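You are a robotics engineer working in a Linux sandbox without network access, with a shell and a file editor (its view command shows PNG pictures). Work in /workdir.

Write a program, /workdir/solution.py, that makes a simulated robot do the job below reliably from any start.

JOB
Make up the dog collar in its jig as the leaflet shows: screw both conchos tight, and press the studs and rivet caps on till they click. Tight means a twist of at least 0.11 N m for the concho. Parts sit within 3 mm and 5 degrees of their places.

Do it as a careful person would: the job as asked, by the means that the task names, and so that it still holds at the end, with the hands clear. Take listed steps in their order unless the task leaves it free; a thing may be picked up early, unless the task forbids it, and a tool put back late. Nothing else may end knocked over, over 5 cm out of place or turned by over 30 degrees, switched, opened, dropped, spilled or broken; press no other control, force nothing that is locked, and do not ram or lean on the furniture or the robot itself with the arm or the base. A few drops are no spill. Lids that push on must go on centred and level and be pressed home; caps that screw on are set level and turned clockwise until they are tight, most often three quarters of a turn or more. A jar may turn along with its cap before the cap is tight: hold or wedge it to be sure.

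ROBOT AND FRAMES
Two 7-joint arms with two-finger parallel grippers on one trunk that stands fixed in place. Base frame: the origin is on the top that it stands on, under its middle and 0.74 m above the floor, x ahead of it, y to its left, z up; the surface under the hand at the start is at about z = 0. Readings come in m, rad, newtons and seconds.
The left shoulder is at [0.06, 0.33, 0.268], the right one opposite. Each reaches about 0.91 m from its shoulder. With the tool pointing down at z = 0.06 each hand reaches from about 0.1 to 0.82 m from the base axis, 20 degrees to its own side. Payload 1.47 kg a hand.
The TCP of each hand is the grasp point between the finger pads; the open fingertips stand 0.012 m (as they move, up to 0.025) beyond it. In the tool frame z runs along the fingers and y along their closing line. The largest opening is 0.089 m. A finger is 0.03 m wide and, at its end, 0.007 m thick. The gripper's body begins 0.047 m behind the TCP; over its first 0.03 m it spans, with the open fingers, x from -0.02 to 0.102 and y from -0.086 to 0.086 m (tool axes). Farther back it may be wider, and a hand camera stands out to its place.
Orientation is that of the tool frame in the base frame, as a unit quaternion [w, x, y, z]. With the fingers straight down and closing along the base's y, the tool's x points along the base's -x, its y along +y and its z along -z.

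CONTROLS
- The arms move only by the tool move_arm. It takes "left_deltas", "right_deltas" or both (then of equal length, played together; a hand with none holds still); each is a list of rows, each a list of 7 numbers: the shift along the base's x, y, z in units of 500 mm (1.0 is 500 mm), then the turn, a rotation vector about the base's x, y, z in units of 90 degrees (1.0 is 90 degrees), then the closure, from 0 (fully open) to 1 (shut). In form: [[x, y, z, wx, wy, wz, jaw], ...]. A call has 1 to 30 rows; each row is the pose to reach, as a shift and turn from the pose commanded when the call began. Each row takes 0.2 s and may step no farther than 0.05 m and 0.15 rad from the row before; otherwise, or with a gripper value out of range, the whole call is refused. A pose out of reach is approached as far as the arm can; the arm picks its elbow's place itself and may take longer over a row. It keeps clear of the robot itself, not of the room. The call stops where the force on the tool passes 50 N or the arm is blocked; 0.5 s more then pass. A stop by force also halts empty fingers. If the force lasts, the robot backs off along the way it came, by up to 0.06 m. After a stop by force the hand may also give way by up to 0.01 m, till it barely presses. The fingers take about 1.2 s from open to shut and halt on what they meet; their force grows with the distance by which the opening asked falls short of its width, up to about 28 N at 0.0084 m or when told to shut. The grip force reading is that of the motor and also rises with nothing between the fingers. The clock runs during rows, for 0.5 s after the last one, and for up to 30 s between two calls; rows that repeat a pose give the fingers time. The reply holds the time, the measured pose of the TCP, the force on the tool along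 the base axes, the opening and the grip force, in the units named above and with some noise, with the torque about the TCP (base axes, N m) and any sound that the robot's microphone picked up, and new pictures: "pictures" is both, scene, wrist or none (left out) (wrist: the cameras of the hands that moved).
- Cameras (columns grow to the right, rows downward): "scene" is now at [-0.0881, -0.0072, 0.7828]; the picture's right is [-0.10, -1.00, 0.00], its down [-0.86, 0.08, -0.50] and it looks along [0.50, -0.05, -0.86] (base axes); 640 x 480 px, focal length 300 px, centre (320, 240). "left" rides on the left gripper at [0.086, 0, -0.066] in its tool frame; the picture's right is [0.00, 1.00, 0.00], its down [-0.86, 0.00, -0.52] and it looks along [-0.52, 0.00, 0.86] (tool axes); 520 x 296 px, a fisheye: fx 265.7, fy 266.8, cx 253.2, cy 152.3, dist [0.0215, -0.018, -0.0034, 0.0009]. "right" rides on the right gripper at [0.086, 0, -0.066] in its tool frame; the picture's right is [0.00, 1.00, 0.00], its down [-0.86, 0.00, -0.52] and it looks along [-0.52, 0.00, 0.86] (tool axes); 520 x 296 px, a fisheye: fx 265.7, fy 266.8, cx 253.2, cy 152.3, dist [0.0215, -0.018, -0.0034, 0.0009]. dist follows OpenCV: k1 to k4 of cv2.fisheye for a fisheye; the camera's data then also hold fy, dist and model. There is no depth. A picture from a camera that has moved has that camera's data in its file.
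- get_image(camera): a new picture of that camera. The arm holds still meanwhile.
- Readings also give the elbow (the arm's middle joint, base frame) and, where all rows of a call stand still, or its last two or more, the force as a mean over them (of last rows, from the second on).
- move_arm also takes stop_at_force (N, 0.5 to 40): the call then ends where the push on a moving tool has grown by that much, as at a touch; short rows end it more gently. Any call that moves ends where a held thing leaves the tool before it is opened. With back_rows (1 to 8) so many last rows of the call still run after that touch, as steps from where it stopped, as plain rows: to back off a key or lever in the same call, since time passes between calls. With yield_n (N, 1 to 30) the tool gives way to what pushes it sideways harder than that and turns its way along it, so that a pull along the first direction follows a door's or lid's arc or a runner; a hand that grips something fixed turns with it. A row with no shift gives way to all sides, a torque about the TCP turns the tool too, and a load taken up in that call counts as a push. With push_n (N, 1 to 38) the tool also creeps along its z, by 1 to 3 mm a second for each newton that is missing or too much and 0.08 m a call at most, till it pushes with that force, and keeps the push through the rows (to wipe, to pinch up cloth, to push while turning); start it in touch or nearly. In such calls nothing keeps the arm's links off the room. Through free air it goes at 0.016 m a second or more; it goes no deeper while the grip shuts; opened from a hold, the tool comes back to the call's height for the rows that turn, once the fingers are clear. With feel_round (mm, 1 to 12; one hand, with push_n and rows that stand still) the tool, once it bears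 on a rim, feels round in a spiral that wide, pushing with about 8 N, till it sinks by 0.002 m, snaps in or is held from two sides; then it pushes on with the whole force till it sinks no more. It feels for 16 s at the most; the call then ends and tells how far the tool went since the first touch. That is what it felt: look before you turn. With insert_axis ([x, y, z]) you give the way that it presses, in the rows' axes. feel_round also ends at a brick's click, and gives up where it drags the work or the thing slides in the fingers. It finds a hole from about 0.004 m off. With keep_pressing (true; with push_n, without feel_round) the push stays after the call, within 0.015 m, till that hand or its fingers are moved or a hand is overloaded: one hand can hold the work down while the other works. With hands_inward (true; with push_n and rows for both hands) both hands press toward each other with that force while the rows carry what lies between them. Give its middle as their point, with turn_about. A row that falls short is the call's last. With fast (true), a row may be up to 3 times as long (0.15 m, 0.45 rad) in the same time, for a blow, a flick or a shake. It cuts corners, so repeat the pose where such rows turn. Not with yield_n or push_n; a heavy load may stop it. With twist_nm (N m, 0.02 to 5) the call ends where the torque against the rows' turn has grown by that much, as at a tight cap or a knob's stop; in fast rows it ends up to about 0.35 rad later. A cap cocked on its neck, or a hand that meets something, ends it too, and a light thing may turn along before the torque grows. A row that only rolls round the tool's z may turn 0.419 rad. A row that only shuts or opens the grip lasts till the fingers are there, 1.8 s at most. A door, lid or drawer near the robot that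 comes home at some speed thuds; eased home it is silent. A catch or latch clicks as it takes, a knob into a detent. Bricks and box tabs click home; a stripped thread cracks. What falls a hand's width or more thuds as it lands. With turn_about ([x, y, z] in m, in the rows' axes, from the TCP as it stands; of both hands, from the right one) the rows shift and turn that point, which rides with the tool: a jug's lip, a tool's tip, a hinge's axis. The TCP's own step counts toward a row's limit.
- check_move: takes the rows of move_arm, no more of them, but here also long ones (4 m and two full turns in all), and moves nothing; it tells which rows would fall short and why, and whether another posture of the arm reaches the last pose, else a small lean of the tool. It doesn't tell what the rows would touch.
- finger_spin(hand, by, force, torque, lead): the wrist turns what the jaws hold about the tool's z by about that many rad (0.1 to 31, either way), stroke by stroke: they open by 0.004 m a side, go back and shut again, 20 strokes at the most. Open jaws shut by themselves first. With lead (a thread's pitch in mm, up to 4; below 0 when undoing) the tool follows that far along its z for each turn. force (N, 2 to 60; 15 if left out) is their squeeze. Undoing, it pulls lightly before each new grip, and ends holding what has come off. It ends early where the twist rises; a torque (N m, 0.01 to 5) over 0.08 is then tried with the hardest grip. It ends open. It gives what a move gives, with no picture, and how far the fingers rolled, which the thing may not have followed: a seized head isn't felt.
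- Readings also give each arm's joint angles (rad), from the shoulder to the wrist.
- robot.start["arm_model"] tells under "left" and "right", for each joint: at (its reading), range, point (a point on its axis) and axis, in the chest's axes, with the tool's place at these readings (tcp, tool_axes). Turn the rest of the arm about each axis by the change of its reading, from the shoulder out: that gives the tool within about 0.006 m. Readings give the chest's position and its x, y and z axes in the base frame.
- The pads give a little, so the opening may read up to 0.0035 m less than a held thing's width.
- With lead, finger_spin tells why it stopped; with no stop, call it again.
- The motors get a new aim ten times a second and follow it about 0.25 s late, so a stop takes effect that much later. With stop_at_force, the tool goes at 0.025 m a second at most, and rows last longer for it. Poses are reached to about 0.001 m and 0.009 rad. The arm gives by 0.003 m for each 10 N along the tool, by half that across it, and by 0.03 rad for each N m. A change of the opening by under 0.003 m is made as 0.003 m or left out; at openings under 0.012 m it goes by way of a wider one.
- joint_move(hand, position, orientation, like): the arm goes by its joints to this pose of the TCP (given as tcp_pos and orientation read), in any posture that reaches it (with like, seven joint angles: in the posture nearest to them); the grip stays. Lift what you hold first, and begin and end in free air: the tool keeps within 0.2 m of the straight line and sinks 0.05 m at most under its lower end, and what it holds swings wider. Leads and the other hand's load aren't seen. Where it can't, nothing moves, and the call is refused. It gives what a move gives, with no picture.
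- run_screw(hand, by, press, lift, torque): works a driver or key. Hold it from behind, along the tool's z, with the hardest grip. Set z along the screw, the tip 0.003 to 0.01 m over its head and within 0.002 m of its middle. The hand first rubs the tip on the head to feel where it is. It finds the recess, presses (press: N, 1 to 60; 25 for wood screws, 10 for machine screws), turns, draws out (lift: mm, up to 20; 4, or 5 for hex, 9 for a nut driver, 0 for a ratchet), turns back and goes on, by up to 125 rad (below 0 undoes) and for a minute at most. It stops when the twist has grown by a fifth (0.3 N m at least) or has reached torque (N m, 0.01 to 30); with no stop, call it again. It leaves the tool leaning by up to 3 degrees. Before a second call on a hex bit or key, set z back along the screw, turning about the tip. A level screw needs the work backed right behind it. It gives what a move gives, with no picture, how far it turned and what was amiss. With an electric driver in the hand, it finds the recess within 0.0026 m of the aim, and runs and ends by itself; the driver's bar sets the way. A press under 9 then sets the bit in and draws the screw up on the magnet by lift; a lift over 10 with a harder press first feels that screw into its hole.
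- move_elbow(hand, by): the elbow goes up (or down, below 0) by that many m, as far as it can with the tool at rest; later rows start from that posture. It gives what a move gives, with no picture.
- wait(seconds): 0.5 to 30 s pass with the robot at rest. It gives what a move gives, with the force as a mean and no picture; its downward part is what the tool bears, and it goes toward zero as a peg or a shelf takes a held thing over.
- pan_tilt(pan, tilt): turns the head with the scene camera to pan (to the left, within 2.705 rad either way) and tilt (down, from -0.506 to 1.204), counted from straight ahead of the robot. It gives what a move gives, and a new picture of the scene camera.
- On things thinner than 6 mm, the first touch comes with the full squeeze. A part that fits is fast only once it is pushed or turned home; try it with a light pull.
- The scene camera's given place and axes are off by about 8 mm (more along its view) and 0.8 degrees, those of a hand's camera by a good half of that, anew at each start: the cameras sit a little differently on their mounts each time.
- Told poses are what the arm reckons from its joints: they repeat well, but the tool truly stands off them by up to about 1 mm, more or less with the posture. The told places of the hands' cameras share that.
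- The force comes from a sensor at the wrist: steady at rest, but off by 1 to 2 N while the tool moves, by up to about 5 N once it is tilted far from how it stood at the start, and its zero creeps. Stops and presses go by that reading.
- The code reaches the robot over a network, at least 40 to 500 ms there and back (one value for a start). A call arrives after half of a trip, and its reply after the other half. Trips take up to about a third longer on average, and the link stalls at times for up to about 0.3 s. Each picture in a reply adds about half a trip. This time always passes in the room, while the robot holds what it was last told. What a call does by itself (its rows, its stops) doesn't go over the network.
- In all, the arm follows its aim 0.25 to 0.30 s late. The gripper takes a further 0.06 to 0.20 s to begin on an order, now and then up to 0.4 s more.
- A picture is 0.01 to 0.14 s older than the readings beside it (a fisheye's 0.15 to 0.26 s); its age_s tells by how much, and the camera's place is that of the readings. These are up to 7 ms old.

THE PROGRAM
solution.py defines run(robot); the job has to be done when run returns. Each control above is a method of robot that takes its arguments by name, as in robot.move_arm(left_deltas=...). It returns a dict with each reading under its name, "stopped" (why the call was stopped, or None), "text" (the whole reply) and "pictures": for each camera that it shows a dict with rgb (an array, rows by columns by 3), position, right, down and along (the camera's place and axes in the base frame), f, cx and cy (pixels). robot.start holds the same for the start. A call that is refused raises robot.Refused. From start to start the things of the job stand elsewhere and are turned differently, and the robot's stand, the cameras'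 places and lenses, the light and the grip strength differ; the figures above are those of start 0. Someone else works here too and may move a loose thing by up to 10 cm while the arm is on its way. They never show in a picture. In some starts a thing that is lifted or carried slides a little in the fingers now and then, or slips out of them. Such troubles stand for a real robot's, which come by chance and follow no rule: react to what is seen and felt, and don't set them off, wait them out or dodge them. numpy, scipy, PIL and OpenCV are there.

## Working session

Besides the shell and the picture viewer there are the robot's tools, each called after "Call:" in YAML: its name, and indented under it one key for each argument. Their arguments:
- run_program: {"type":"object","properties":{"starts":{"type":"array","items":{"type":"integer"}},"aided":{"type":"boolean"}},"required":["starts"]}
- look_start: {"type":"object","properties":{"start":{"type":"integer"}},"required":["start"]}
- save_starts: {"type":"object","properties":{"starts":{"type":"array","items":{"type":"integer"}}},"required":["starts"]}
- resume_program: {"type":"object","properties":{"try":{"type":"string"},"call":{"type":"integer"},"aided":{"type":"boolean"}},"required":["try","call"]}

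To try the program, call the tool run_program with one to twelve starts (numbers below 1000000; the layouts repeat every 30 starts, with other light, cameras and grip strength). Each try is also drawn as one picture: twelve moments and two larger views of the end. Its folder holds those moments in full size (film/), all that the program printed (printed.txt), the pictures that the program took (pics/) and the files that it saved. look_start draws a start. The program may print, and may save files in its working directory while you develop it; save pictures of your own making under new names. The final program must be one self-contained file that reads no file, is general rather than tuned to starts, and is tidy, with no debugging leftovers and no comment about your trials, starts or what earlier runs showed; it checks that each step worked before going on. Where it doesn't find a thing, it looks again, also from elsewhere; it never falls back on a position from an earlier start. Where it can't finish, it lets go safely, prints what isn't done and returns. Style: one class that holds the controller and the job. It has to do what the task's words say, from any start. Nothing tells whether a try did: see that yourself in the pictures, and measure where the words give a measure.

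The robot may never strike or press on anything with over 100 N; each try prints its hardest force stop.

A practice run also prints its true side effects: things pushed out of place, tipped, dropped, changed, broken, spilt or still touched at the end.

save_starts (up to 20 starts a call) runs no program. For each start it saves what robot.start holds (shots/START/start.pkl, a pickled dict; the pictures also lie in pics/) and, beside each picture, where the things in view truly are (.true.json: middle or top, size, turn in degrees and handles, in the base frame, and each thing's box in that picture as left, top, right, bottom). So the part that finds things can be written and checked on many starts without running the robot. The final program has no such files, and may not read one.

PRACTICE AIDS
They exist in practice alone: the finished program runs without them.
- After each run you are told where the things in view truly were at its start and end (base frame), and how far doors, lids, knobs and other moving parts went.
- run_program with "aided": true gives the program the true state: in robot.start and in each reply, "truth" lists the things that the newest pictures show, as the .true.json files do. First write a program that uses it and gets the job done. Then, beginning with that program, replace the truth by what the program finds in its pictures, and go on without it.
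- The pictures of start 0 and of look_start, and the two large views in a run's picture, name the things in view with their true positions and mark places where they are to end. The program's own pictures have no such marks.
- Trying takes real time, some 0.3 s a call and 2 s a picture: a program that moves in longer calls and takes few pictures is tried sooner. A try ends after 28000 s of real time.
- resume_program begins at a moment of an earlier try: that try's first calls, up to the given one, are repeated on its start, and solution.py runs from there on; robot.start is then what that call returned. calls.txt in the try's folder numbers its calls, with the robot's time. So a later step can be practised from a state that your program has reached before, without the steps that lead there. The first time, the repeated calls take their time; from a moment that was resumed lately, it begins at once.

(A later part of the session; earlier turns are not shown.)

```bash
cd /workdir; sed -n 330,640p dev/core_a.py
```

```text
    left, _, right = np.linalg.svd(np.array([picture['right'], picture['down'], picture['along']]).T)
    return SimpleNamespace(
        rgb=np.ascontiguousarray(picture['rgb']), clear=np.ones(picture['rgb'].shape[:2], np.float32), cache={},
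        origin=np.array(picture['position']) * 1000, axes=left @ right,
        fx=picture['f'], fy=picture.get('fy', picture['f']), cx=picture['cx'], cy=picture['cy'],
        dist=np.float32([*picture['dist'][::-1], 1]) if 'dist' in picture else None)


def hand_view(picture, tcp, opening, mount):
    view = make_view(picture)
    view.tcp, view.tool, view.opening = tcp, view.axes @ CAMERA_AXES.T, opening
    return aim_view(view, mount)


def aim_view(view, mount):
    """Place a hand's view by the error of its camera's mount, and blank out the fingers."""
    told = view.tool @ CAMERA_AXES
    view.origin, view.axes = view.tcp + told @ (CAMERA_OFFSET + mount[:3]), told @ rotation(mount[3:])
    end, half = fingertip(view.opening), view.opening / 2
    finger = np.vstack([lattice([-16, 16], [half - 1.4, half + 9.4], [end + 1.4]),
                        lattice([-16, 16], [half - 1.4, half + 24], [end - 42])])
    view.clear[:] = 0
    view.clear[1:-1, 1:-1] = 1
    for side in (1, -1):
        blank(view, view.tcp + (finger * [1, side, 1]) @ view.tool.T)
    return view


def blank(view, points):
    """Leave out of a view what lies behind a thing with these corners."""
    pixels = project(view, points)
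    cv2.fillConvexPoly(view.clear, cv2.convexHull(np.c_[pixels.real, pixels.imag].round().astype(np.int32)), 0)
    view.cache = {}


def closeup(view, point, reach):
    """The part of a view that shows what is within reach of a point."""
    pixel, half = project(view, point), int(reach * view.fx / np.linalg.norm(point - view.origin)) + 15
    top, left = np.clip([int(pixel.imag) - half, int(pixel.real) - half], 0, np.array(view.clear.shape) - 15)
    window = np.s_[top:top + 2 * half, left:left + 2 * half]
    return SimpleNamespace(**{**vars(view), 'rgb': view.rgb[window], 'clear': view.clear[window], 'cache': {},
                              'cx': view.cx - int(left), 'cy': view.cy - int(top)})


def project(view, points):
    x, y, z = np.moveaxis(((points - view.origin) @ view.axes).astype(np.float32), -1, 0)
    radius = np.hypot(x, y) + 1e-6
    angle = np.arctan2(radius, z)
    if view.dist is None:
        bent = np.tan(np.minimum(angle, 1.5))
    else:
        bent = angle * np.polyval(view.dist, np.minimum(angle * angle, 2.5))
    return (x * bent / radius * view.fx + view.cx) + 1j * (y * bent / radius * view.fy + view.cy)


def sample(image, pixels):
    """The image at these pixels; zero outside it."""
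    pixels = np.asarray(pixels, np.complex64)
    flat = np.resize(pixels, (-(-pixels.size // 1024), 1024))
    values = cv2.remap(image, flat.view(np.float32).reshape(-1, 1024, 2), None, cv2.INTER_LINEAR)
    return values.reshape(-1, *image.shape[2:])[:pixels.size].reshape(pixels.shape + image.shape[2:])


def smooth(image, blur):
    return cv2.GaussianBlur(np.asarray(image, np.float32), (0, 0), blur)


def likeness(view, tint):
    """From 0 to 1: how close a view's colours are to a tint."""
    if tint not in view.cache:
        rgb = smooth(view.rgb, 0.7)
        ratios = np.log((rgb[..., [0, 2]] + 2) / (rgb[..., [1]] + 2))
        alike = np.max([np.exp(-np.sum((ratios - np.float32([red, blue])) ** 2, -1) / (2 * spread ** 2))
                        for red, blue, spread in TINTS[tint]], 0)
        view.cache[tint] = alike * np.clip(rgb.max(-1) / 25 - 1, 0, 1) * view.clear
    return view.cache[tint]


def glints(view):
    """From 0 to 1: small white spots. A stud on its base mirrors the bench, and only its tip shines."""
    if 'glints' not in view.cache:
        pale = view.rgb.min(-1)
        view.cache['glints'] = np.clip(smooth(pale, 0.7) / (smooth(pale, 3) + 5) - 1, 0, 1) * likeness(view, 'stud')
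    return view.cache['glints']


def edges(view, tone, blur):
    """Edges at twice the picture's size, evened out in contrast, with the clear area as third plane.

    With a tone they are its gradient; without one, colour edges of either sign, their angle doubled.
    """
    if (tone, blur) not in view.cache:
        rgb = cv2.resize(np.float32(view.rgb), None, fx=2, fy=2, interpolation=cv2.INTER_CUBIC).clip(0)
        mixes = [TONES[tone]] if tone else [(0.33, 0.33, 0.33), (1, -1, 0), (0, 1, -1)]
        planes = smooth(rgb @ np.float32(mixes).T, 2 * blur)
        slope = (cv2.Sobel(planes, -1, 1, 0) + 1j * cv2.Sobel(planes, -1, 0, 1)) * (blur + 0.6) / 4
        if not tone:
            slope = np.sum(slope ** 2, -1)
            slope /= np.sqrt(np.abs(slope)) + 1e-6
        level = np.sqrt(smooth(np.abs(slope) ** 2, 4 + 2 * blur)) + 1 + 0.02 * smooth(rgb[..., 1], 8)
        clear = cv2.resize(view.clear, None, fx=2, fy=2)
        slope *= clear / level
        view.cache[tone, blur] = np.int16(np.dstack([slope.real, slope.imag, clear]) * EDGE_UNIT)
    return view.cache[tone, blur]


def match(view, segments, weights, tone, blur):
    """How much edge a view shows along segments (..., n, 2, 3), and how much of them it can see."""
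    ends = project(view, segments)
    along = ends[..., 1] - ends[..., 0]
    across = -1j * along / (np.abs(along) + 1e-6)
    across = across if tone else across ** 2
    found = sample(edges(view, tone, blur), ends.sum(-1) + 0.5 + 0.5j) / np.float32(EDGE_UNIT)
    response = found[..., 0] * across.real + found[..., 1] * across.imag
    return np.array([np.sum(weights * response, -1), np.sum(weights * found[..., 2], -1)])


def cover(view, outline, poses, tint, depth):
    """How much more of a tint lies in a band inside an outline than in one outside it."""
    inward = np.cross(UP, unit(outline[:, 1] - outline[:, 0])) * depth
    bands = outline.mean(1) + np.array([1, 0.35, -0.35, -1])[:, None, None] * inward
    return sample(likeness(view, tint), project(view, placed(bands, poses))).mean(-1) @ [0.5, 0.5, -0.5, -0.5]


def in_sight(view, points, prisms):
    """Which points show in a view, with nothing in front of them."""
    rays = points[:, None] + unit(view.origin - points)[:, None] * np.array([0, 8, 16, 25, 35, 50, 80, 130])[:, None]
    return (sample(view.clear, project(view, points)) > 0.9) & (clearance(rays, 0, prisms) > 1)


# Fitting

def scan(score, candidates):
    return np.concatenate([score(batch) for batch in np.array_split(candidates, 1 + len(candidates) // 1000)])


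def climb(score, start, spread, rounds=12, count=120):
    """The parameters near start that score best, by a cross-entropy search."""
    random = np.random.default_rng(0)
    middle, shape = np.array(start, float), np.diag(spread)
    weights = np.log(count // 5 + 0.5) - np.log(np.arange(count // 5) + 1)
    weights /= weights.sum()
    for _ in range(rounds):
        steps = random.standard_normal((count, len(shape))) @ shape
        best = steps[np.argsort(-score(middle + steps))[:len(weights)]]
        middle += weights @ best
        shape = np.linalg.qr(np.vstack([0.3 * shape, np.sqrt(weights)[:, None] * best]), 'r')
    return middle


def as_seen(model, pose, view):
    """A drawing's segments as a view sees them near a pose, and their weights."""
    eye = (view.origin - pose[:3]) @ frame(pose)
    sight = eye - model.segments.mean(1)
    side_shows = np.sum(np.cross(model.segments[:, 1] - model.segments[:, 0], UP) * sight, 1) > 0
    weights = np.minimum(180 / np.linalg.norm(sight, axis=1), 1) ** 2
    return model.segments - (side_shows * model.skirt)[:, None, None] * UP, weights


def fit_drawings(models, views, guess, spread):
    """The pose, about a spread off a guess at most, that fits drawings to views, and how well they fit."""
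    seen = [(view, model.tone, *as_seen(model, guess, view)) for view in views for model in models]
    spread = np.array(spread, float)

    def tally(poses, blur):
        return sum(match(view, placed(segments, poses), weights, tone, blur) for view, tone, segments, weights in seen)

    def score(poses, blur):
        return tally(poses, blur)[0] - 0.5 * np.sum(((poses - guess) / (spread + 1e-9)) ** 2, 1)

    pose = climb(lambda poses: score(poses, 1.5), guess, spread, 10, 200)
    pose = climb(lambda poses: score(poses, 0.5), pose, spread / 4, 12)
    found, visible = tally(pose[None], 0.5)[:, 0]
    return pose, found / (visible + 2)


def fit_fallen(flat, views, guess, prisms):
    """The pose of a flat part that may lean on something, and how well it fits."""
    starts = guess + lattice([0], [0], [-4, 4], [0], [-5, 0, 5], [-5, 0, 5]) * flat.sway
    pose, _ = max((fit_drawings([flat.look], views, start, 3 * flat.sway) for start in starts), key=lambda fit: fit[1])
    slides = pose + np.outer(np.arange(-70, 71), np.r_[frame(pose)[:, 1], 0, 0, 0])
    scores = sum(match(view, placed(flat.look.segments, slides), 1.0, flat.look.tone, 1.0)[0] for view in views)
    pose, quality = fit_drawings([flat.look], views, slides[np.argmax(scores)], 2 * flat.sway)
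    for top in grounds(pose[:3], prisms) + flat.thickness:
        if np.abs(placed(flat.look.rim, pose)[..., 2] - top).max() < 2:
            pose = np.array([*pose[:2], top, pose[3], 0, 0])
    return pose, quality


def fit_mount(model, views, board):
    """The error of a hand camera's mount, and the board's pose, from views of the racked board.

    The first four views differ by a turn of the wrist alone.
    """
    shifts = []
    steps = np.arange(-42, 43, 2.0)
    candidates = lattice(steps, steps, [-12, -8, -4, 0, 4, 8, 12], [0], [0], [0])
    for view in views[:4]:
        segments, weights = as_seen(model, board, view)
        near = weights > 0.45

        def score(changes):
            return match(view, placed(segments[near], board + changes), 1.0, model.tone, 1.5)[0]

        shifts.append(climb(score, candidates[np.argmax(scan(score, candidates))], [2, 2, 3, 0.015, 0, 0], 8))
    shifts = np.array(shifts)
    system = np.vstack([np.c_[-view.axes, np.eye(3)[:, :2]] for view in views[:4]])
    offsets = np.linalg.lstsq(system, shifts[:, :3].ravel(), rcond=None)[0]
    board = board + [*offsets[3:], 0, np.median(shifts[:, 3]), 0, 0]
    seen = [(view, *as_seen(model, board, view)) for view in views]
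    moves = np.eye(6)[[0, 1, 3]]

    def tally(errors, blur):
        total = 0
        for view, segments, _ in seen:
            points = placed(segments, board + errors[:, 6:] @ moves)
            local = ((points - view.origin) @ view.axes).reshape(len(errors), -1, 3) - errors[:, None, :3]
            points = (local @ rotation(errors[:, 3:6]) @ view.axes.T + view.origin).reshape(points.shape)
            total = total + match(view, points, 1.0, model.tone, blur)
        return total

    spread = np.array([1.5, 1.5, 1.5, 0.01, 0.01, 0.01, 1.5, 1.5, 0.005])
    best = climb(lambda errors: tally(errors, 1.5)[0], np.r_[offsets[:3], np.zeros(6)], spread, 20)
    best = climb(lambda errors: tally(errors, 0.5)[0], best, spread / 3, 25)
    found, visible = tally(best[None], 0.5)[:, 0]
    return best[:6], board + best[6:] @ moves, found / (visible + 2)


def part_match(kind, views, poses, blur, count=16):
    """Score and quality of a turned thing at poses (middle, axis)."""
    total = 0
    for view in views:
        outline, spots = contour(kind, poses[:, :3], unit(poses[:, 3:]), view.origin, count)
        total = total + match(view, *outline, None, blur)
        if spots[1].size:
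            total = total + match(view, *spots, 'bright', blur)
    found, visible = total
    return (found - 0.25 * visible) / len(views), found / (visible + 5)


def fit_part(kind, views, guess, reach, floors, trials=5):
    """The turned thing of a kind that best fits the views near a guess, resting on one of the floors."""
    resting = np.radians(RESTING_TILTS[kind])
    axes = np.vstack([tilted(tilt, np.linspace(0, 2 * np.pi, 1 + int(18 * np.sin(tilt)), endpoint=False))
                      for tilt in np.r_[resting, np.radians(LEANING_TILTS[kind])]])
    steps = np.arange(-reach, reach + 1, 2.0)
    grid = lattice(guess[0] + steps, guess[1] + steps, floors, np.arange(len(axes)))
    axes = axes[grid[:, 3].astype(int)]
    starts = np.c_[grid[:, :2], grid[:, 2] + extent(kind, axes, -UP), axes]

    def score(poses, blur, count=16):
        axis = unit(poses[:, 3:])
        afloat = np.abs((poses[:, 2] - extent(kind, axis, -UP))[:, None] - floors).min(1)
        leaning = np.abs(np.arccos(axis[:, 2:]) - resting).min(1)
        return (part_match(kind, views, poses, blur, count)[0] - 2 * np.maximum(afloat - 0.5, 0) ** 2
                - 4 * np.minimum(leaning / 0.15, 1) - 20 * (np.linalg.norm(poses[:, 3:], axis=1) - 1) ** 2)

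    scores, found = scan(lambda poses: score(poses, 1.0, 10), starts), []
    for _ in range(trials):
        start = starts[np.argmax(scores)]
        scores[(axes @ start[3:] > 0.85) & (np.linalg.norm(starts[:, :3] - start[:3], axis=1) < 5)] = -np.inf
        found.append(climb(lambda poses: score(poses, 0.6), start, [1, 1, 0.5, 0.1, 0.1, 0.06], 7, 50))
    found = np.array(found)
    scores = score(found, 0.4)
    best = climb(lambda poses: score(poses, 0.4), found[np.argmax(scores)], [0.3, 0.3, 0.3, 0.04, 0.04, 0.04], 7, 80)
    rival = np.max(scores[unit(found[:, 3:]) @ unit(best[3:]) < 0.85], initial=0)
    part = SimpleNamespace(kind=kind, centre=best[:3], axis=unit(best[3:]), score=scores.max(),
                           doubt=rival / max(scores.max(), 1))
    part.quality = part_match(kind, views, best[None], 0.4)[1][0] * (filling(part, views) if kind in TINTS else 1)
    heights = floors + extent(kind, part.axis, -UP)
    part.centre = at_height(part.centre, heights[np.argmin(np.abs(heights - part.centre[2]))])
    return part


def merit(part):
    return part.quality * np.sqrt(max(part.score, 0))


def skin(part, trim, share):
    """Points on a turned part, between ends trimmed by so much, at a share of its radius."""
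    height, radius, _, _ = np.array(PROFILES[part.kind], float).T
    levels = np.linspace(height[0] + trim + 0.01, height[-1] - 2 * trim - 0.01, 7)
    rings = [circle(0, share * np.interp(level, height, radius), 16)[:, 0] + level * UP for level in levels]
    return part.centre + Rotation.align_vectors([part.axis], [UP])[0].apply(np.vstack(rings))


def filling(part, views):
    """How much of a turned part's body shows its colour, or how well an upright stud's tip shines."""
    body = skin(part, 1, 0.8)
    found, visible = np.sum([[sample(plane, project(view, body)).sum()
                              for plane in (likeness(view, part.kind), view.clear)] for view in views], 0)
    tip = part.centre + PROFILES['stud'][-1][0] * part.axis + lattice([-0.8, 0, 0.8], [-0.8, 0, 0.8], [0])
    shine = np.mean([sample(glints(view), project(view, tip)).max() for view in views])
    return max(found / (visible + 2), min(1.3 * shine, 0.7) * (part.kind == 'stud' and part.axis[2] > 0.9))


def peaks(strength, least, spacing):
    return (strength == cv2.dilate(strength, np.ones((spacing, spacing)))) & (strength > least)


def find_rough(score, xs, ys, yaws, z=0.0, pitch=0.0):
    """The best pose in a range, and its score."""
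    poses = lattice(xs, ys, [z], yaws, [0], [pitch])
    pose = climb(score, poses[np.argmax(scan(score, poses))], [4, 4, 0, 0.02, 0, 0])
    return pose, score(pose[None])[0]
```

```bash
cd /workdir; sed -n 1,400p dev/core_b.py
```

```text
class CollarMaker:
    """Works with one hand at a time; a step that goes wrong raises RuntimeError and is tried afresh."""

    def __init__(self, robot):
        self.robot = robot
        self.faults = (RuntimeError, robot.Refused)
        self.state = robot.start
        self.arms = robot.start['arm_model']
        self.chest = np.array(robot.start['chest position']) * 1000
        self.hand, self.aim, self.opening = None, None, FULL_OPENING
        self.mounts = {hand: np.zeros(6) for hand in HANDS}
        self.board = self.leaflet = self.grip = None
        self.strap = make_flat('strap', 0)
        self.flats = [self.strap, make_flat('plate', 0)]
        self.flats += [make_flat('rosette' if letter == 'B' else 'tab', y) for y, letter, _ in POSTS if letter in 'BC']
        self.posts = [SimpleNamespace(name=f'{FASTENERS[letter][0]} on post {number}', kind=FASTENERS[letter][0],
                                      seat=STRAP_TOP + FASTENERS[letter][1], place=(COLLAR[0], COLLAR[1] + y, tip),
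                                      letter=letter, covered=False, done=False)
                      for number, (y, letter, tip) in enumerate(POSTS, 1)]
        self.parts, self.spools, self.troubles, self.barred = [], [], [], []
        self.clicked, self.setbacks = False, 0
        self.random = np.random.default_rng(0)

    # Readings and kinematics

    def pose(self):
        w, x, y, z = self.state[self.hand + '_orientation']
        return np.array(self.state[self.hand + '_tcp_pos']) * 1000, Rotation.from_quat([x, y, z, w]).as_matrix()

    def joints(self, hand):
        return np.array(self.state[hand + '_joint angles'])

    def width(self):
        return self.state[self.hand + '_width'] * 1000

    def force(self):
        return np.array(self.state[self.hand + '_wrist_force'])

    def give(self):
        """How far the TCP yields to each newton, as a matrix."""
        tcp, _, points, hinges = self.kinematics(self.hand, self.joints(self.hand)[None])
        levers = np.cross(hinges[0], tcp - points[0])
        return levers.T @ levers * JOINT_COMPLIANCE + np.eye(3) * TOOL_COMPLIANCE

    def shoulder(self, hand):
        return self.chest + np.array(self.arms[hand]['point'][0]) * 1000

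    def kinematics(self, hand, postures):
        """TCP, tool axes, and each joint's point and axis for a stack of postures."""
        arm = self.arms[hand]
        turn = np.tile(np.eye(3), (len(postures), 1, 1))
        shift = np.tile(self.chest, (len(postures), 1))
        points, axes = [], []
        for point, axis, angle in zip(np.array(arm['point']) * 1000, np.array(arm['axis']), (postures - arm['at']).T):
            points.append(turn @ point + shift)
            axes.append(turn @ axis)
            turn = turn @ rotation(np.outer(angle, axis))
            shift = points[-1] - turn @ point
        tcp = turn @ (np.array(arm['tcp']) * 1000) + shift
        return tcp, turn @ np.array(arm['tool_axes']).T, np.stack(points, 1), np.stack(axes, 1)

    def solve(self, hand, positions, axes, seeds):
        """Postures for a stack of poses, the elbow as upright as the joint limits allow; NaN if none."""
        low, high = (np.array(self.arms[hand]['range']) + np.outer(JOINT_MARGINS, [1, -1])).T
        postures = np.array(seeds, float)
        for step in range(30):
            tcp, tool, points, hinges = self.kinematics(hand, postures)
            error = np.c_[(positions - tcp) / 300, Rotation.from_matrix(axes @ tool.swapaxes(1, 2)).as_rotvec()]
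            jacobian = np.concatenate([np.cross(hinges, tcp[:, None] - points) / 300, hinges], 2)
            beyond = np.clip(postures, low, high) - postures
            pull, stiffness = beyond.copy(), (beyond != 0) + 1e-4
            if step < 24:
                pull[:, 2] -= 2e-3 * postures[:, 2]
                stiffness[:, 2] += 2e-3
            change = np.linalg.solve(jacobian @ jacobian.swapaxes(1, 2) + stiffness[:, None] * np.eye(7),
                                     jacobian @ error[..., None] + pull[..., None])[..., 0]
            postures += change * np.minimum(1, 0.4 / (np.abs(change).max(1, keepdims=True) + 1e-9))
        postures[(np.abs(error).max(1) > 5e-3) | (np.abs(beyond).max(1) > 0.01)] = np.nan
        return postures

    def postures(self, hand, positions, axes):
        """The handiest posture for each pose, from which the hand can also rise, and how awkward it is."""
        positions, axes = np.asarray(positions, float), np.asarray(axes, float)
        reach = positions - 240 * axes[:, :, 2] - self.shoulder(hand)
        bearing = np.arctan2(reach[:, 1], reach[:, 0]) * self.arms[hand]['axis'][0][2]
        best, cost = np.full((len(positions), 7), np.nan), np.full(len(positions), np.inf)
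        prisms = self.obstacles()
        for swing, roll, bend in ARM_SEEDS:
            todo = np.flatnonzero(cost > 0.6 if bend > 0 else np.isinf(cost) & (apart(reach, 0 * UP) < 260))
            if not len(todo):
                break
            seeds = np.tile([0.0, 0.1, swing, 2.3, roll, bend, 0.0], (len(todo), 1))
            seeds[:, 0] = bearing[todo] - swing
            _, tool, _, hinges = self.kinematics(hand, seeds)
            seeds[:, 6] = np.arctan2(np.sum(np.cross(tool[:, :, 1], axes[todo, :, 1]) * hinges[:, 6], 1),
                                     np.sum(tool[:, :, 1] * axes[todo, :, 1], 1))
            found = self.solve(hand, positions[todo], axes[todo], seeds)
            awkward = (2 * np.abs(found[:, 2]) + 0.3 * np.abs(found[:, 4]) + 2 * np.maximum(1.2 - found[:, 3], 0)
                       + 7 * np.clip(1 - found[:, 5] / 0.2, 0, 1) + 4 * np.maximum(np.abs(found[:, 6]) - 2.7, 0))
            awkward += sum(5 * (np.abs(found - posture)[:, :6].max(1) < 0.3) for posture in self.barred)
            better = (awkward < cost[todo]) & (np.abs(found[:, 2]) < ELBOW_SWING)
            if better.any():
                risen = self.solve(hand, positions[todo[better]] + 50 * UP, axes[todo[better]], found[better])
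                gap = self.forearm_gap(hand, found[better], prisms)
                free = (gap > 8) & np.isfinite(risen[:, 0])
                awkward[better] += np.where(free, 0.05 * np.maximum(35 - gap, 0), np.inf)
                better &= awkward < cost[todo]
            best[todo[better]], cost[todo[better]] = found[better], awkward[better]
        return best, cost

    def forearm_gap(self, hand, postures, prisms):
        """Room between the forearm and the prisms, the head's column or the other arm's base."""
        tcp, _, points, _ = self.kinematics(hand, postures)
        forearm = np.linspace(points[:, 5], (points[:, 3] + points[:, 5]) / 2, 5, axis=1)
        links = np.concatenate([forearm, (0.7 * points[:, 5] + 0.3 * tcp)[:, None]], 1)
        other = HANDS[hand == HANDS[0]]
        outward = links - self.shoulder(other)
        from_base = np.hypot(apart(outward, 0 * UP), np.maximum(outward[..., 2], 0))
        own = np.minimum(apart(links, self.chest) - 120, from_base - PARKED_RADIUS[other])
        return np.minimum(clearance(forearm, np.full(5, 60.0), prisms), own.min(1))

    def choose(self, positions, axes, costs):
        """The hand, the index and the posture of the best of some poses, given their costs for each hand.

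        After setbacks, chance has a say, so that what failed is not done the same way again.
        """
        best = (np.inf,)
        for hand in sorted(costs, key=lambda hand: hand != self.hand):
            cost = costs[hand] + self.random.exponential(0.01 + 0.4 * self.setbacks, len(positions))
            cost += 1.5 * (hand != self.hand)
            order = np.argsort(cost)[:480]
            for batch in np.array_split(order, 1 + len(order) // 80):
                batch = batch[cost[batch] < best[0] - 0.3]
                if not len(batch):
                    break
                postures, awkward = self.postures(hand, positions[batch], axes[batch])
                total = cost[batch] + 2 * awkward + 0.3 * np.abs(np.nan_to_num(postures) - self.joints(hand)).max(1)
                if total.min() < best[0]:
                    best = total.min(), hand, batch[total.argmin()], postures[total.argmin()]
        if not np.isfinite(best[0]):
            raise RuntimeError('no hand can get there')
        return best[1:]

    # What is where

    def fixed_obstacles(self):
        """The table, the robot's own bases, the leaflet and the jig."""
        prisms = [[(0, 0, 0, 2000, 2000, 0, 0), (10, 0, 0, 0, 0, 38, 800)],
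                  [(*self.shoulder(hand)[:2], 0, 0, 0, 65, 330) for hand in HANDS]]
        if self.board is not None:
            card = [(114 + 159 * share, 0, 0, 120, 222, 0, 265 * (share + 1 / 16)) for share in np.arange(16) / 16]
            jig = FIXTURES + [(x, y, 0, length, width, 0, top) for x, y, length, width, top in BLOCKS + RESTS]
            jig += [(*post.place[:2], 0, 0, 0, 2.5, post.place[2]) for post in self.posts]
            jig += [(*post.place[:2], 0, 0, 0, PROFILES[post.kind][1][1], post.seat - 2 * PROFILES[post.kind][0][0])
                    for post in self.posts if post.covered]
            prisms += [placed_prisms(card, self.leaflet * [1, 1, 1, 1, 0, 0]), placed_prisms(jig, self.board)]
        return np.vstack(prisms)

    def obstacles(self, *left_out, bench=True):
        left_out = [id(thing) for thing in (*left_out, self.grip and self.grip.thing)]
        prisms = [self.fixed_obstacles()]
        if self.board is not None:
            prisms += [placed_prisms(SURROUNDINGS, self.board)] * bench
            prisms += [placed_prisms(flat.prisms, flat.pose) for flat in self.flats if id(flat) not in left_out]
        return np.vstack(prisms + [footprint(part) for part in self.parts + self.spools if id(part) not in left_out])

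    def on_board(self, place):
        """The pose of a place on the board."""
        return np.r_[placed(place, self.board), self.board[3], 0, 0]

    # Moves

    def command(self, control, **arguments):
        self.state = getattr(self.robot, control)(**arguments)
        self.clicked |= 'snap' in self.state['text']
        if self.grip and ('left the tool' in (self.state['stopped'] or '') or self.width() < 4):
            self.aim = self.pose()
            self.let_go()
            raise RuntimeError('the part slipped out of the fingers')
        return not self.state['stopped'] and 'out of reach' not in self.state['text']

    def move(self, position=None, axes=None, opening=None, speed=120.0, hold=0, **options):
        """Go straight to a pose; tells whether the move ran to its end."""
        start, start_axes = self.aim
        position = start if position is None else np.asarray(position, float)
        axes = start_axes if axes is None else axes
        if opening is not None:
            self.opening = float(np.clip(opening, 0, FULL_OPENING))
        shift = position - start
        turn = Rotation.from_matrix(axes @ start_axes.T).as_rotvec()
        count = int(np.clip(np.ceil(max(np.linalg.norm(shift) / (0.2 * speed), np.linalg.norm(turn) / 0.12)), 1, 24))
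        rows = [[*(shift * share / 500), *(turn * share / (np.pi / 2)), 1 - self.opening / FULL_OPENING]
                for share in np.minimum(np.arange(1, count + hold + 1) / count, 1)]
        done = self.command('move_arm', **{self.hand + '_deltas': np.array(rows).tolist()}, **options)
        self.aim = (position, axes) if done else self.pose()
        if 'push_n' in options:
            self.aim = at_height(position, (self.pose()[0] - self.give() @ self.force())[2]), axes
        elif 'as much as was asked' in self.state['text']:
            self.aim = start + unit(shift) * (unit(shift) @ (self.pose()[0] - start)), axes
        return done

    def steer(self, position, axes=None, **options):
        """Move on to a place, allowing for the error with which the last one was reached."""
        return self.move(position + np.clip(self.aim[0] - self.pose()[0], -1, 1) * [0.7, 0.7, 0], axes, **options)

    def rise(self, height):
        position = self.aim[0]
        if position[2] < height:
            self.move(at_height(position, height))

    def take_over(self, hand):
        self.hand = hand
        self.aim, self.opening = self.pose(), self.width()

    def travel(self, hand, position, axes, like):
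        """Go to a pose in free air, in a posture like the given one."""
        if hand != self.hand:
            if self.hand:
                self.park()
            self.take_over(hand)
            self.pass_through(PARKING[hand][:-1])
        posture = self.solve(hand, position[None], axes[None], [like])[0]
        if np.isnan(posture).any():
            raise RuntimeError(f'out of the reach of the {hand} arm')
        stations, tolls = self.stations(posture), {}
        for _ in range(3):
            stations[0] = self.joints(hand)
            legs = self.route(stations, tolls)
            if not legs:
                break
            try:
                for ends, leg in legs.items():
                    self.swing(leg)
                self.aim = position, axes
                return
            except self.robot.Refused:
                tolls[ends] = np.inf
        self.barred.append(posture)
        raise RuntimeError(f'no clear route for the {hand} arm')

    def route(self, stations, tolls):
        """The legs of the shortest clear way from the first station to the second, by the numbers of their ends.

        A leg is checked when a way would use it; its toll tells how tight it is.
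        """
        prisms = self.obstacles()

        def gap(postures):
            tcp, tool, _, _ = self.kinematics(self.hand, postures)
            gaps = [hand_gap(tcp, tool, self.width(), prisms), self.forearm_gap(self.hand, postures, prisms)]
            if self.grip:
                gaps.append(clearance(tcp[:, None] + self.grip.load @ tool.swapaxes(1, 2), 3.0, prisms))
            return np.min(gaps)

        margin = min(12.0, gap(stations[:2]) - 2)
        while True:
            lengths = 0.6 + np.linalg.norm(stations[:, None] - stations, axis=2)
            for (a, b), toll in tolls.items():
                lengths[a, b] = lengths[b, a] = lengths[a, b] + toll
            onward, stops = dijkstra(lengths, indices=1, return_predecessors=True)[1], [0]
            while onward[stops[-1]] >= 0:
                stops.append(onward[stops[-1]])
            legs = {(a, b): np.linspace(stations[a], stations[b], 8 + int(14 * np.abs(stations[b] - stations[a]).max()))
                    for a, b in zip(stops, stops[1:])}
            unchecked = [ends for ends in legs if ends not in tolls]
            if not unchecked:
                return legs
            for ends in unchecked:
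                room = gap(legs[ends])
                tolls[ends] = 0 if room >= margin else 20 if room >= 3 else np.inf

    def stations(self, posture):
        """The present posture, another one, and raised or tucked postures that a route between them may pass."""
        ends = np.array([self.joints(self.hand), posture])
        seeds = np.vstack([ends, ends.mean(0)])
        places, tools, _, _ = self.kinematics(self.hand, seeds)
        outward = (places - self.shoulder(self.hand)) * [1, 1, 0]
        raised = [places + 45 * UP]
        for height, reach, limit in ((120, 680, 900), (200, 560, 350), (300, 480, 330)):
            moved = places - outward + unit(outward) * np.clip(apart(outward, 0 * UP), 300, reach)[:, None]
            raised.append(np.clip(moved, [-np.inf, -np.inf, height], [limit, np.inf, np.inf]))
        found = self.solve(self.hand, np.vstack(raised), np.vstack([tools] * 4), np.vstack([seeds] * 4))
        tucked = lattice([0.2, 0.6], [-0.7], [0], [2.85], [0], [1.0], ends[:, 6])
        return np.vstack([ends, found[np.abs(found[:, 2]) < ELBOW_SWING], tucked])

    def swing(self, postures):
        """Follow a straight run of postures by the joints, in halves where the hand's path bows far out."""
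        path, axes, _, _ = self.kinematics(self.hand, postures)
        if np.linalg.norm(np.cross(path - path[0], unit(path[-1] - path[0])), axis=1).max() > 170:
            self.swing(postures[:len(postures) // 2 + 1])
            self.swing(postures[len(postures) // 2:])
            return
        x, y, z, w = Rotation.from_matrix(axes[-1]).as_quat().tolist()
        done = self.command('joint_move', hand=self.hand, position=(path[-1] / 1000).tolist(),
                            orientation=[w, x, y, z], like=postures[-1].tolist())
        self.aim = self.pose()
        if not done:
            raise RuntimeError(f'the {self.hand} arm was stopped on its way')

    def pass_through(self, stations):
        for angles in stations:
            posture = np.array([*angles, np.clip(self.joints(self.hand)[6], -2.4, 2.4)])
            position, axes, _, _ = self.kinematics(self.hand, posture[None])
            self.travel(self.hand, position[0], axes[0], posture)

    def park(self):
        self.pass_through(PARKING[self.hand])
        self.hand = None

    # Looking

    def photograph(self, position=None, opening=None):
        self.move(position, opening=opening, hold=1, pictures='wrist')
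        pictures = self.state['pictures']
        if self.hand not in pictures:
            self.command('get_image', camera=self.hand)
        return hand_view(self.state['pictures'][self.hand], self.pose()[0], self.width(), self.mounts[self.hand])

    def shoot(self, hand, position, heading):
        """A picture from a given place."""
        axes = tool_axes(heading)
        self.travel(hand, position, axes, self.choose(position[None], axes[None], {hand: 0})[2])
        return self.photograph(opening=FULL_OPENING)

    def look_at(self, point, count, views=(), height=68):
        """The given views and so many more of a point, each from a new side."""
        grid = lattice(np.arange(12) * np.pi / 6, [-35, 0, 35], [-50, 0, 50], [0])
        axes = tool_axes(grid[:, 0])
        positions = at_height(point, max(point[2], 12) + height) + (axes @ grid[:, 1:, None])[..., 0]
        sights = unit(positions + axes @ CAMERA_AXES @ CAMERA_OFFSET - point)
        prisms = self.obstacles()
        others = prisms[[beside(point, prism) > 3 for prism in prisms]]
        hidden = np.maximum(9 - clearance(point + sights[:, None] * np.arange(15, 150, 8)[:, None], 1e-3, others), 0)
        base = np.where(hand_gap(positions, axes, FULL_OPENING, prisms) > 10, 0.4 * hidden, np.inf)
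        views = list(views)
        for _ in range(count):
            alike = np.max([sights @ unit(view.origin - point) for view in views] + [np.full(len(base), 0.7)], 0)
            cost = base - 6 * np.arccos(np.minimum(alike, 1))
            hand, best, posture = self.choose(positions, axes, dict.fromkeys(HANDS, cost))
            self.travel(hand, positions[best], axes[best], posture)
            views.append(self.photograph(opening=FULL_OPENING))
        return views

    def overview(self):
        """Park both hands and find the board and the leaflet with the head's camera."""
        for hand in HANDS:
            self.take_over(hand)
            x, y, z = self.aim[0]
            self.move([min(x, 330), y, max(z, 330)], speed=200)
        for hand in HANDS:
            self.take_over(hand)
            self.park()
        rim, strap = rectangle(0, 0, *BOARD_SIZE, BOARD_TOP, 25), self.strap.look.rim[::3] + self.strap.rack
        for pan, tilt in self.random.normal((0, 1.1), (0.2, 0.03), (4, 2)) if self.setbacks else [(0, 1.1)]:
            self.command('pan_tilt', pan=float(pan), tilt=float(min(tilt, 1.2)))
            view = make_view(self.state['pictures']['scene'])
            yaws = np.arange(-0.3, 0.31, 0.04)
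            board, plainness = find_rough(
                lambda poses: cover(view, rim, poses, 'board', 16) + cover(view, strap, poses, 'strap', 14)
                - cover(view, strap, poses, 'board', 14), np.arange(160, 520, 8), np.arange(-280, 280, 8), yaws)
            if plainness > 0.6:
                self.board = board
                self.leaflet, _ = find_rough(lambda poses: cover(view, leaflet_card().rim, poses, 'paper', 14),
                                             board[0] + np.arange(130, 400, 8), board[1] + np.arange(-240, 240, 8),
                                             yaws, pitch=-np.arctan2(265, 159))
                for flat in self.flats:
                    flat.pose = self.on_board(flat.rack)
                return
        raise RuntimeError('the jig is not to be seen')

    def sweep(self, hand, across):
        """Pictures from the middle of the board to beyond its end on a hand's side, and one back into its lee."""
        side, views = np.sign(self.shoulder(hand)[1]), []
        for number, along in enumerate((-10, 100, 210, 320, 430, 370)):
            position = placed([across - 40 * (number % 2), side * along, 150], self.board)
            try:
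                views.append(self.shoot(hand, position, self.board[3] + side * np.pi * (0.5 if number == 5 else -0.5)))
            except self.faults as setback:
                print(f'A view is left out: {setback}.')
        return views

    def survey(self):
        """Calibrate both hands' cameras on the jig, and find everything on and around it."""
        self.overview()
        plate = self.flats[1]
        racked = joined((wood(), 0), (self.strap.look, self.strap.rack), (plate.look, plate.rack))
        seen = []
        for hand in HANDS:
            side = np.sign(self.shoulder(hand)[1])
            position = placed([25, 20 * side, 150], self.board)
            x, y, _ = position - self.shoulder(hand)
            views = [self.shoot(hand, position, np.arctan2(y, x) + side * turn) for turn in (2.4, 0.8, -0.8, -2.4)]
            views += self.sweep(hand, 70)
            for view in views:
                aim_view(view, np.zeros(6))
            self.mounts[hand], board, quality = fit_mount(racked, views[:7], self.board)
            if quality < 0.7:
                raise RuntimeError(f'the {hand} camera does not show the jig as expected')
```

```bash
cd /workdir; sed -n 400,720p dev/core_b.py
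```

```text
                raise RuntimeError(f'the {hand} camera does not show the jig as expected')
            self.leaflet[:2] += (board - self.board)[:2]
            self.board = board
            for flat in self.flats:
                flat.pose = self.on_board(flat.rack)
            seen += [aim_view(view, self.mounts[hand]) for view in views]
        rim = placed(leaflet_card().rim[:, 0], self.leaflet)
        seen.sort(key=lambda view: -sample(view.clear, project(view, rim)).sum())
        self.leaflet, _ = fit_drawings([leaflet_card()], seen[:7], self.leaflet, [6, 14, 0, 0.015, 0, 0])
        self.spools = self.find_spools(seen)
        self.take_stock(seen, placed([50, 0, 0], self.board), (240, 480))
        return True

    def find_spools(self, views):
        """The spools on the bench, by the rings of their tops."""
        rings = np.vstack([circle(0, 18.5, 16), circle(0, 7, 8)])
        steps, spools = np.arange(-170, 171, 3), []
        for view in views:
            tops = lattice(view.origin[0] + steps, view.origin[1] + steps, [44])
            strength = scan(lambda batch: match(view, rings + batch[:, None, None], 1 / len(rings), None, 1.2)[0], tops)
            view.cache.clear()
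            for top in tops[peaks(strength.reshape(len(steps), -1), 0.55, 9).ravel()]:
                if beside(top, placed_prisms(FIXTURES, self.board)[0]) > 15 and all(
                        apart(top, spool.centre) > 25 for spool in spools):
                    showing = self.showing(views, top, self.fixed_obstacles(), 65)
                    spool = fit_part('spool', showing, top, 2, np.zeros(1), 1)
                    if spool.quality > 0.75:
                        spools.append(spool)
        return spools

    @staticmethod
    def showing(views, point, prisms, reach):
        """Close-ups from the nearest views that show a point."""
        views = sorted(views, key=lambda view: np.linalg.norm(view.origin - point))
        views = [view for view in views if in_sight(view, point[None], prisms)[0]][:5] or views[:1]
        return [closeup(view, point, reach) for view in views]

    def take_stock(self, views, middle, reach, least=0.17):
        """Replace what is known of the small parts in a rectangle by what the views show there."""
        self.parts = [part for part in self.parts if (np.abs(part.centre - middle)[:2] > reach).any()]
        prisms = self.obstacles(bench=False)
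        xs, ys = (middle[axis] + np.arange(-reach[axis] - 30, reach[axis] + 30, 1.5) for axis in (0, 1))
        plan = lattice(xs, ys, [7]).reshape(len(xs), len(ys), 3)
        board, collar = placed_prisms(FIXTURES[:2], self.board)
        on_strap = beside(plan, placed_prisms(self.strap.prisms, self.strap.pose)[0]) < -2
        plan[..., 2] += np.where(on_strap, self.strap.pose[2], BOARD_TOP * (beside(plan, board) < 0))
        within = (np.abs(plan - middle)[..., :2] <= np.add(reach, 4)).all(-1) & (on_strap | (beside(plan, collar) > 2))
        shines = [sample(glints(view), project(view, plan + 11 * UP)) for view in views]
        agreed = sum(shine > 0.15 for shine in shines) > 1
        spots = []
        for view, shine in zip(views, shines):
            pixels, near = project(view, plan), within & (np.linalg.norm(plan - view.origin, axis=-1) < 330)
            cues = [('stud', 0.14 * shine * agreed, 0.03)]
            for kind in ('cap', 'concho', 'stud'):
                alike = sample(likeness(view, kind), pixels)
                solid = cv2.morphologyEx(alike, cv2.MORPH_OPEN, np.ones((4, 4)), anchor=(1, 1))
                cues.append((kind, smooth(solid, 0.42 * PROFILES[kind][1][1]) - smooth(alike, 13), 0.14))
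            for kind, strength, threshold in cues:
                found = near & peaks(strength, threshold, 7)
                if found.any():
                    found[found] = (in_sight(view, plan[found], prisms)
                                    & (clearance(plan[found][:, None] - 5 * UP, 0, prisms) > 3.5))
                    spots += [(*spot, kind, view) for spot in zip(strength[found], plan[found])]
            view.cache.clear()
        tried = []
        for _, point, kind, view in sorted(spots, key=lambda spot: -spot[0]):
            unsure = [part for part in self.parts if part.quality < (0.3 if part.kind == kind else 0.45)]
            prisms = self.obstacles(*unsure, bench=False)
            if (all(apart(point, other) > 5 for other, sort in tried if sort == kind)
                    and in_sight(view, point[None], prisms)[0]):
                tried.append((point, kind))
                self.try_part(kind, self.showing(views, point, prisms, 36), point, least)

    def try_part(self, kind, views, point, least):
        """Note a part of a kind near a point if it fits the views, and fits better than what was seen there."""
        floors = grounds(point, self.obstacles(*self.parts))
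        part = fit_part(kind, views, point, 4, floors)
        if part.quality > 0.12 and apart(part.centre, point) > 4:
            part = max(part, fit_part(kind, views, part.centre, 2, floors), key=merit)
        rivals = [min(beside(part.centre, footprint(other)), beside(other.centre, footprint(part))) < 3
                  for other in self.parts]
        if part.quality > least and all(merit(part) > merit(other) for other in compress(self.parts, rivals)):
            self.parts = [*compress(self.parts, np.logical_not(rivals)), part]

    def examine(self, part):
        """Look closely at a part, wherever it is now, until its pose is plain."""
        place, views = part.centre, []
        for count in (3, 1, 1):
            views = self.look_at(place, count, views)
            self.take_stock(views, place, (45, 45))
            found = [other for other in self.parts if other.kind == part.kind and apart(other.centre, place) < 45]
            if not found:
                self.take_stock(self.look_at(place, 3, height=150), place, (140, 140))
                raise RuntimeError(f'the {part.kind} is not where it was expected')
            part = min(found, key=lambda other: apart(other.centre, place))
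            if part.doubt < 0.72 and part.quality > 0.3 and apart(part.centre, place) < 25:
                break
            place = part.centre
        return part

    def register(self, views):
        """Find the board anew in views taken near the collar."""
        if self.strap.done:
            models = [joined((wood(), 0), (drawing('bright', self.strap.look.rim, 1.7), self.strap.seat))]
        else:
            models = [wood(), drawing('red', rectangle(COLLAR[0], -25, 19, 250, 16.5, 10), 4)]
        for spread in (1, 5):
            board, quality = fit_drawings(models, views, self.board, np.array([1.5, 1.5, 0.6, 0.005, 0, 0]) * spread)
            if quality > 0.5:
                self.board = board * [1, 1, 0, 1, 0, 0]
                for flat in self.flats:
                    if flat.done:
                        flat.pose = self.on_board(flat.seat)
                return
        raise RuntimeError('the jig is not where it was')

    def find_flat(self, flat):
        """Search for a flat part around where it was last, and look at it from three sides."""
        others = np.array([other.pose for other in self.flats if other is not flat])
        steps, turns = np.arange(-130, 131, 4), np.unique(np.arange(-16, 16) * 4 * flat.sway[3])
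        for _ in range(2):
            views = self.look_at(flat.pose[:3], 2, height=150)
            flat.pose, _ = find_rough(
                lambda poses: sum(cover(view, flat.look.rim[::3], poses, flat.name, 6) for view in views)
                * (apart(poses[:, None], others).min(1) > 12),
                flat.pose[0] + steps, flat.pose[1] + steps, flat.pose[3] + turns, z=20)
            views += self.look_at(flat.pose[:3], 3)
            flat.pose, quality = fit_fallen(flat, views, flat.pose, self.obstacles(flat))
            if quality > 0.7:
                return views
        raise RuntimeError(f'the {flat.name} is not to be seen')

    # Holding

    def close_on(self, position, axes, width, touch=False):
        """Come down round a thing, if need be till the fingertips touch its support, and shut the fingers on it."""
        self.clicked = False
        self.move(position + 13 * UP, axes, hold=2)
        self.steer(position - 1.2 * touch * UP, axes, speed=15, hold=1, stop_at_force=7)
        if self.pose()[0][2] > position[2] + 2.5:
            raise RuntimeError('the fingers met something on their way down')
        for opening in [width - 6] * touch + [0]:
            self.move(opening=opening)
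            if not -4 < self.width() - width < 3:
                self.move(opening=width + 8, hold=2)
                raise RuntimeError('the fingers did not close on the part as planned')

    def let_go(self):
        """Open the fingers a little; what they held is taken to lie below them."""
        grip, self.grip = self.grip, None
        position, axes = self.pose()
        centre = position + axes @ grip.centre
        floor = grounds(centre, self.fixed_obstacles())[-1]
        if hasattr(grip.thing, 'kind'):
            grip.thing.centre, grip.thing.axis = at_height(centre, floor + 8), axes @ grip.axis
        else:
            turned = Rotation.from_matrix(axes @ grip.frame).as_euler('ZXY')
            grip.thing.pose = np.r_[centre[:2], min(centre[2] - 2.5, floor + 10), turned[0], 0, 0]
        self.move(opening=grip.width + grip.margin, hold=3)

    def feel_onto(self, position, axes, above, entered):
        """Lower what is held over its post, trying round about until the TCP gets below a height.

        A part that has clicked, or that pulls when it is lifted, is on its post as well.
        """
        idle = self.force()[2]
        for x, y in SEARCH:
            target = position + axes @ [x, y, 0]
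            if not self.steer(at_height(target, above), axes, speed=25, stop_at_force=6):
                raise RuntimeError('something is in the way over the post')
            self.steer(target, axes, speed=5, stop_at_force=4.5)
            landed = self.aim[0]
            if self.pose()[0][2] < entered or self.clicked:
                return True
            self.move(at_height(landed, max(above, landed[2] + 2)), hold=2)
            if self.force()[2] < idle - 1.3:
                self.move(landed, speed=10, stop_at_force=6)
                return True
        return False

    # Flat parts

    def plan_flat(self, flat):
        """The best grip on a flat part: one that takes it to its seat, or else one that frees it from a lean."""
        way, hold, aside, margin, tilt, turn = lattice(
            np.arange(len(flat.grips)), np.arange(len(HOLDS)), [0, -1.5, 1.5], [9, 5], [1, 0], flat.turns).T
        heading, span, along = flat.grips[way.astype(int)].T
        offset, sink, lean = HOLDS[hold.astype(int)].T
        axes = frame(flat.pose * np.c_[np.ones((len(tilt), 4)), tilt, tilt]) @ tool_axes(heading, lean)
        frames = axes.swapaxes(1, 2) @ frame(flat.pose)
        skew = np.abs(frames[:, 1, 2])
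        width = span * np.sqrt(1 - skew ** 2) + flat.thickness * skew
        pads = np.c_[offset, aside, fingertip(width) - sink - skew * span / 2 + (15 - np.abs(offset)) * np.abs(lean)]
        centres = pads - (frames @ np.c_[0 * along, along, 0 * along - flat.thickness][..., None])[..., 0]
        positions = flat.pose[:3] - (axes @ centres[..., None])[..., 0]
        seats = self.on_board(flat.seat) + np.outer(turn, np.eye(6)[3])
        seat_axes = frame(seats) @ frames.swapaxes(1, 2)
        targets = seats[:, :3] - (seat_axes @ centres[..., None])[..., 0] + np.outer(np.maximum(sink, 0) + 1, UP)
        prisms = self.obstacles(flat)
        gap = np.minimum(hand_gap(positions, axes, width + margin, prisms), hand_gap(positions, axes, width, prisms))
        seat_gap = np.where(skew < 0.07, hand_gap(targets, seat_axes, width + 7, prisms), 0)
        swivel = np.abs(np.angle(np.exp(1j * (seats[:, 3] - flat.pose[3]))))
        cost = (2 * (2.5 - sink) + 0.4 * (9 - margin) + 2 * np.maximum(4 - gap, 0) + 2 * np.maximum(4 - seat_gap, 0)
                + swivel + 0.04 * np.abs(along - flat.grips[0, 2]) + 0.4 * np.abs(offset) + np.abs(aside) + 10 * skew
                + 0.2 * (1 - tilt) + 10 * (seat_gap < 1) + 20 * np.maximum(1 - gap, 0) + 0.2 * np.abs(lean) * span)
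        likely = np.argsort(np.where(gap > 0.2, cost, np.inf))[:min(400, np.sum(gap > 0.2))]
        hand, best, posture = self.choose(positions[likely], axes[likely], {
            hand: cost[likely] + np.minimum(2 * self.postures(hand, targets[likely], seat_axes[likely])[1], 30)
            for hand in HANDS})
        best = likely[best]
        grip = SimpleNamespace(thing=flat, width=width[best], margin=margin[best], sink=sink[best], turn=turn[best],
                               heading=heading[best], lean=lean[best], centre=centres[best], frame=frames[best],
                               direct=seat_gap[best] >= 1)
        grip.load = grip.centre + (flat.look.rim[:, 0] - flat.thickness * UP) @ grip.frame.T
        return hand, posture, grip

    def take_flat(self, flat):
        hand, posture, grip = self.plan_flat(flat)

        def tool_pose():
            axes = frame(flat.pose) @ grip.frame.T
            return flat.pose[:3] - axes @ grip.centre, axes

        position, axes = tool_pose()
        self.travel(hand, position + 45 * UP, axes, posture)
        view = self.photograph(opening=FULL_OPENING)
        pose, quality = fit_drawings([flat.look], [view], flat.pose, flat.sway * [1.5, 1.5, 0, 1, 0, 0])
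        if quality < 0.6:
            raise RuntimeError(f'the {flat.name} has been moved')
        flat.pose = pose
        position, axes = tool_pose()
        self.move(position + 35 * UP, axes, grip.width + grip.margin, hold=4)
        self.close_on(position, axes, grip.width, touch=bool(grip.lean))
        grip.centre = (flat.pose[:3] - self.pose()[0]) @ axes * [1, 0, 1]
        self.grip = grip
        self.move(position + 8 * UP, speed=30)
        self.move(position + max(48 - flat.pose[2], 20) * UP)

    def rest_flat(self):
        """Put the held flat part down to lie level: the strap on its rests, any other on a free spot."""
        grip, flat, prisms = self.grip, self.grip.thing, self.obstacles()
        if flat is self.strap:
            places = lattice([flat.rack[0]], [0, -20, 20], [flat.rack[2] - flat.thickness], flat.turns)
        else:
            places = lattice(np.arange(20, 81, 10), np.arange(-200, 201, 20), [BOARD_TOP], np.arange(4) * np.pi / 2)
        poses = np.c_[placed(places[:, :3], self.board), places[:, 3] + self.board[3], np.zeros((len(places), 2))]
        axes = tool_axes(poses[:, 3] + grip.heading, grip.lean)
        positions = poses[:, :3] - axes @ grip.centre * [1, 1, 0] + finger_corner(grip.width, grip.lean) * UP
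        higher = prisms[prisms[:, 6] > poses[0, 2] + 1]
        room = np.minimum(clearance(placed(flat.look.rim[:, 0], poses), 0, higher),
                          hand_gap(positions, axes, grip.width + 12, higher))
        swivel = Rotation.from_matrix(axes @ self.aim[1].T).magnitude()
        cost = np.where(room > 0, 0.3 * np.maximum(20 - room, 0) + swivel + 0.01 * np.abs(places[:, 1]), np.inf)
        hand, best, posture = self.choose(positions, axes, {self.hand: cost})
        self.travel(hand, positions[best] + 36 * UP, axes[best], posture)
        self.move(positions[best] + 16 * UP, speed=50, stop_at_force=5)
        self.move(positions[best] + 0.5 * UP, speed=10, stop_at_force=4)
        grip.margin = 8
        self.let_go()
        self.move(positions[best] + 50 * UP)

    def seat_flat(self, flat):
        """Carry the held flat part over its posts and let it down."""
        grip, hand = self.grip, self.hand

        def tool_pose():
            seat = self.on_board(flat.seat) + grip.turn * np.eye(6)[3]
            axes = frame(seat) @ grip.frame.T
            return seat[:3] - axes @ grip.centre, axes

        rise = max(tip for _, _, tip in POSTS) - (flat.seat[2] - flat.thickness)
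        position, axes = tool_pose()
        hover = position + (rise + 16) * UP + frame(self.board) @ [45 * (flat is self.strap), 0, 0]
        self.travel(hand, hover, axes, self.choose(hover[None], axes[None], {hand: 0})[2])
        for attempt in range(3):
            view = self.photograph(hover)
            guess = np.r_[view.tcp + view.tool @ grip.centre,
                          Rotation.from_matrix(view.tool @ grip.frame).as_euler('ZXY')]
            spread = {'strap': [1.2, 1.2, 0.4, 0.008, 0.015, 0], 'rosette': [1.2, 1.2, 0, 0, 0, 0]}
            spread = spread.get(flat.name, [1.2, 1.2, 0, 0.02, 0, 0]) + attempt * np.eye(6)[2]
            pose, quality = fit_drawings([flat.look], [view], guess, spread)
            if quality > 0.5:
                grip.centre, grip.frame = (pose[:3] - view.tcp) @ view.tool, view.tool.T @ frame(pose)
            blank(view, placed(flat.look.rim[:, 0], pose))
            self.register([view])
            position, axes = tool_pose()
            axes = axes @ view.tool.T @ self.aim[1]
            self.move(at_height(position, hover[2]), axes)
            release = position + (max(grip.sink, 0) + 1) * UP
            if self.feel_onto(release, axes, position[2] + rise + 2, release[2] + 1.5):
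                self.let_go()
                self.rise(position[2] + 50)
                return
        raise RuntimeError(f'the {flat.name} does not go over the posts')

    def is_seated(self, flat):
        seat = self.on_board(flat.seat)
        ends = placed(flat.look.rim[:, 0], flat.pose)
        turn = np.abs(np.angle(np.exp(1j * (flat.pose[3] - seat[3] - np.array(flat.turns))))).min()
        return (apart(flat.pose, seat) < 2.5 and flat.pose[2] < seat[2] + 2 and ends[:, 2].max() < seat[2] + 4
                and (flat.name == 'rosette' or turn < (0.012 if flat is self.strap else 0.08)))

    def lay(self, flat):
        """One go at laying a flat part; tells whether it is seated."""
        if self.setbacks:
            self.register(self.find_flat(flat))
        if not self.is_seated(flat):
            self.take_flat(flat)
            if not self.grip.direct:
                raise RuntimeError(f'the {flat.name} needs another grip')
            self.seat_flat(flat)
            views = self.look_at(flat.pose[:3], 2)
            flat.pose, quality = fit_drawings([flat.look], views, flat.pose, flat.sway * [2.5, 2.5, 2.5, 2, 1, 0.6])
            self.register(views)
            if quality < 0.7 or not self.is_seated(flat):
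                raise RuntimeError(f'the {flat.name} is not seated')
        flat.done = True
        return True

    # Turned parts
```

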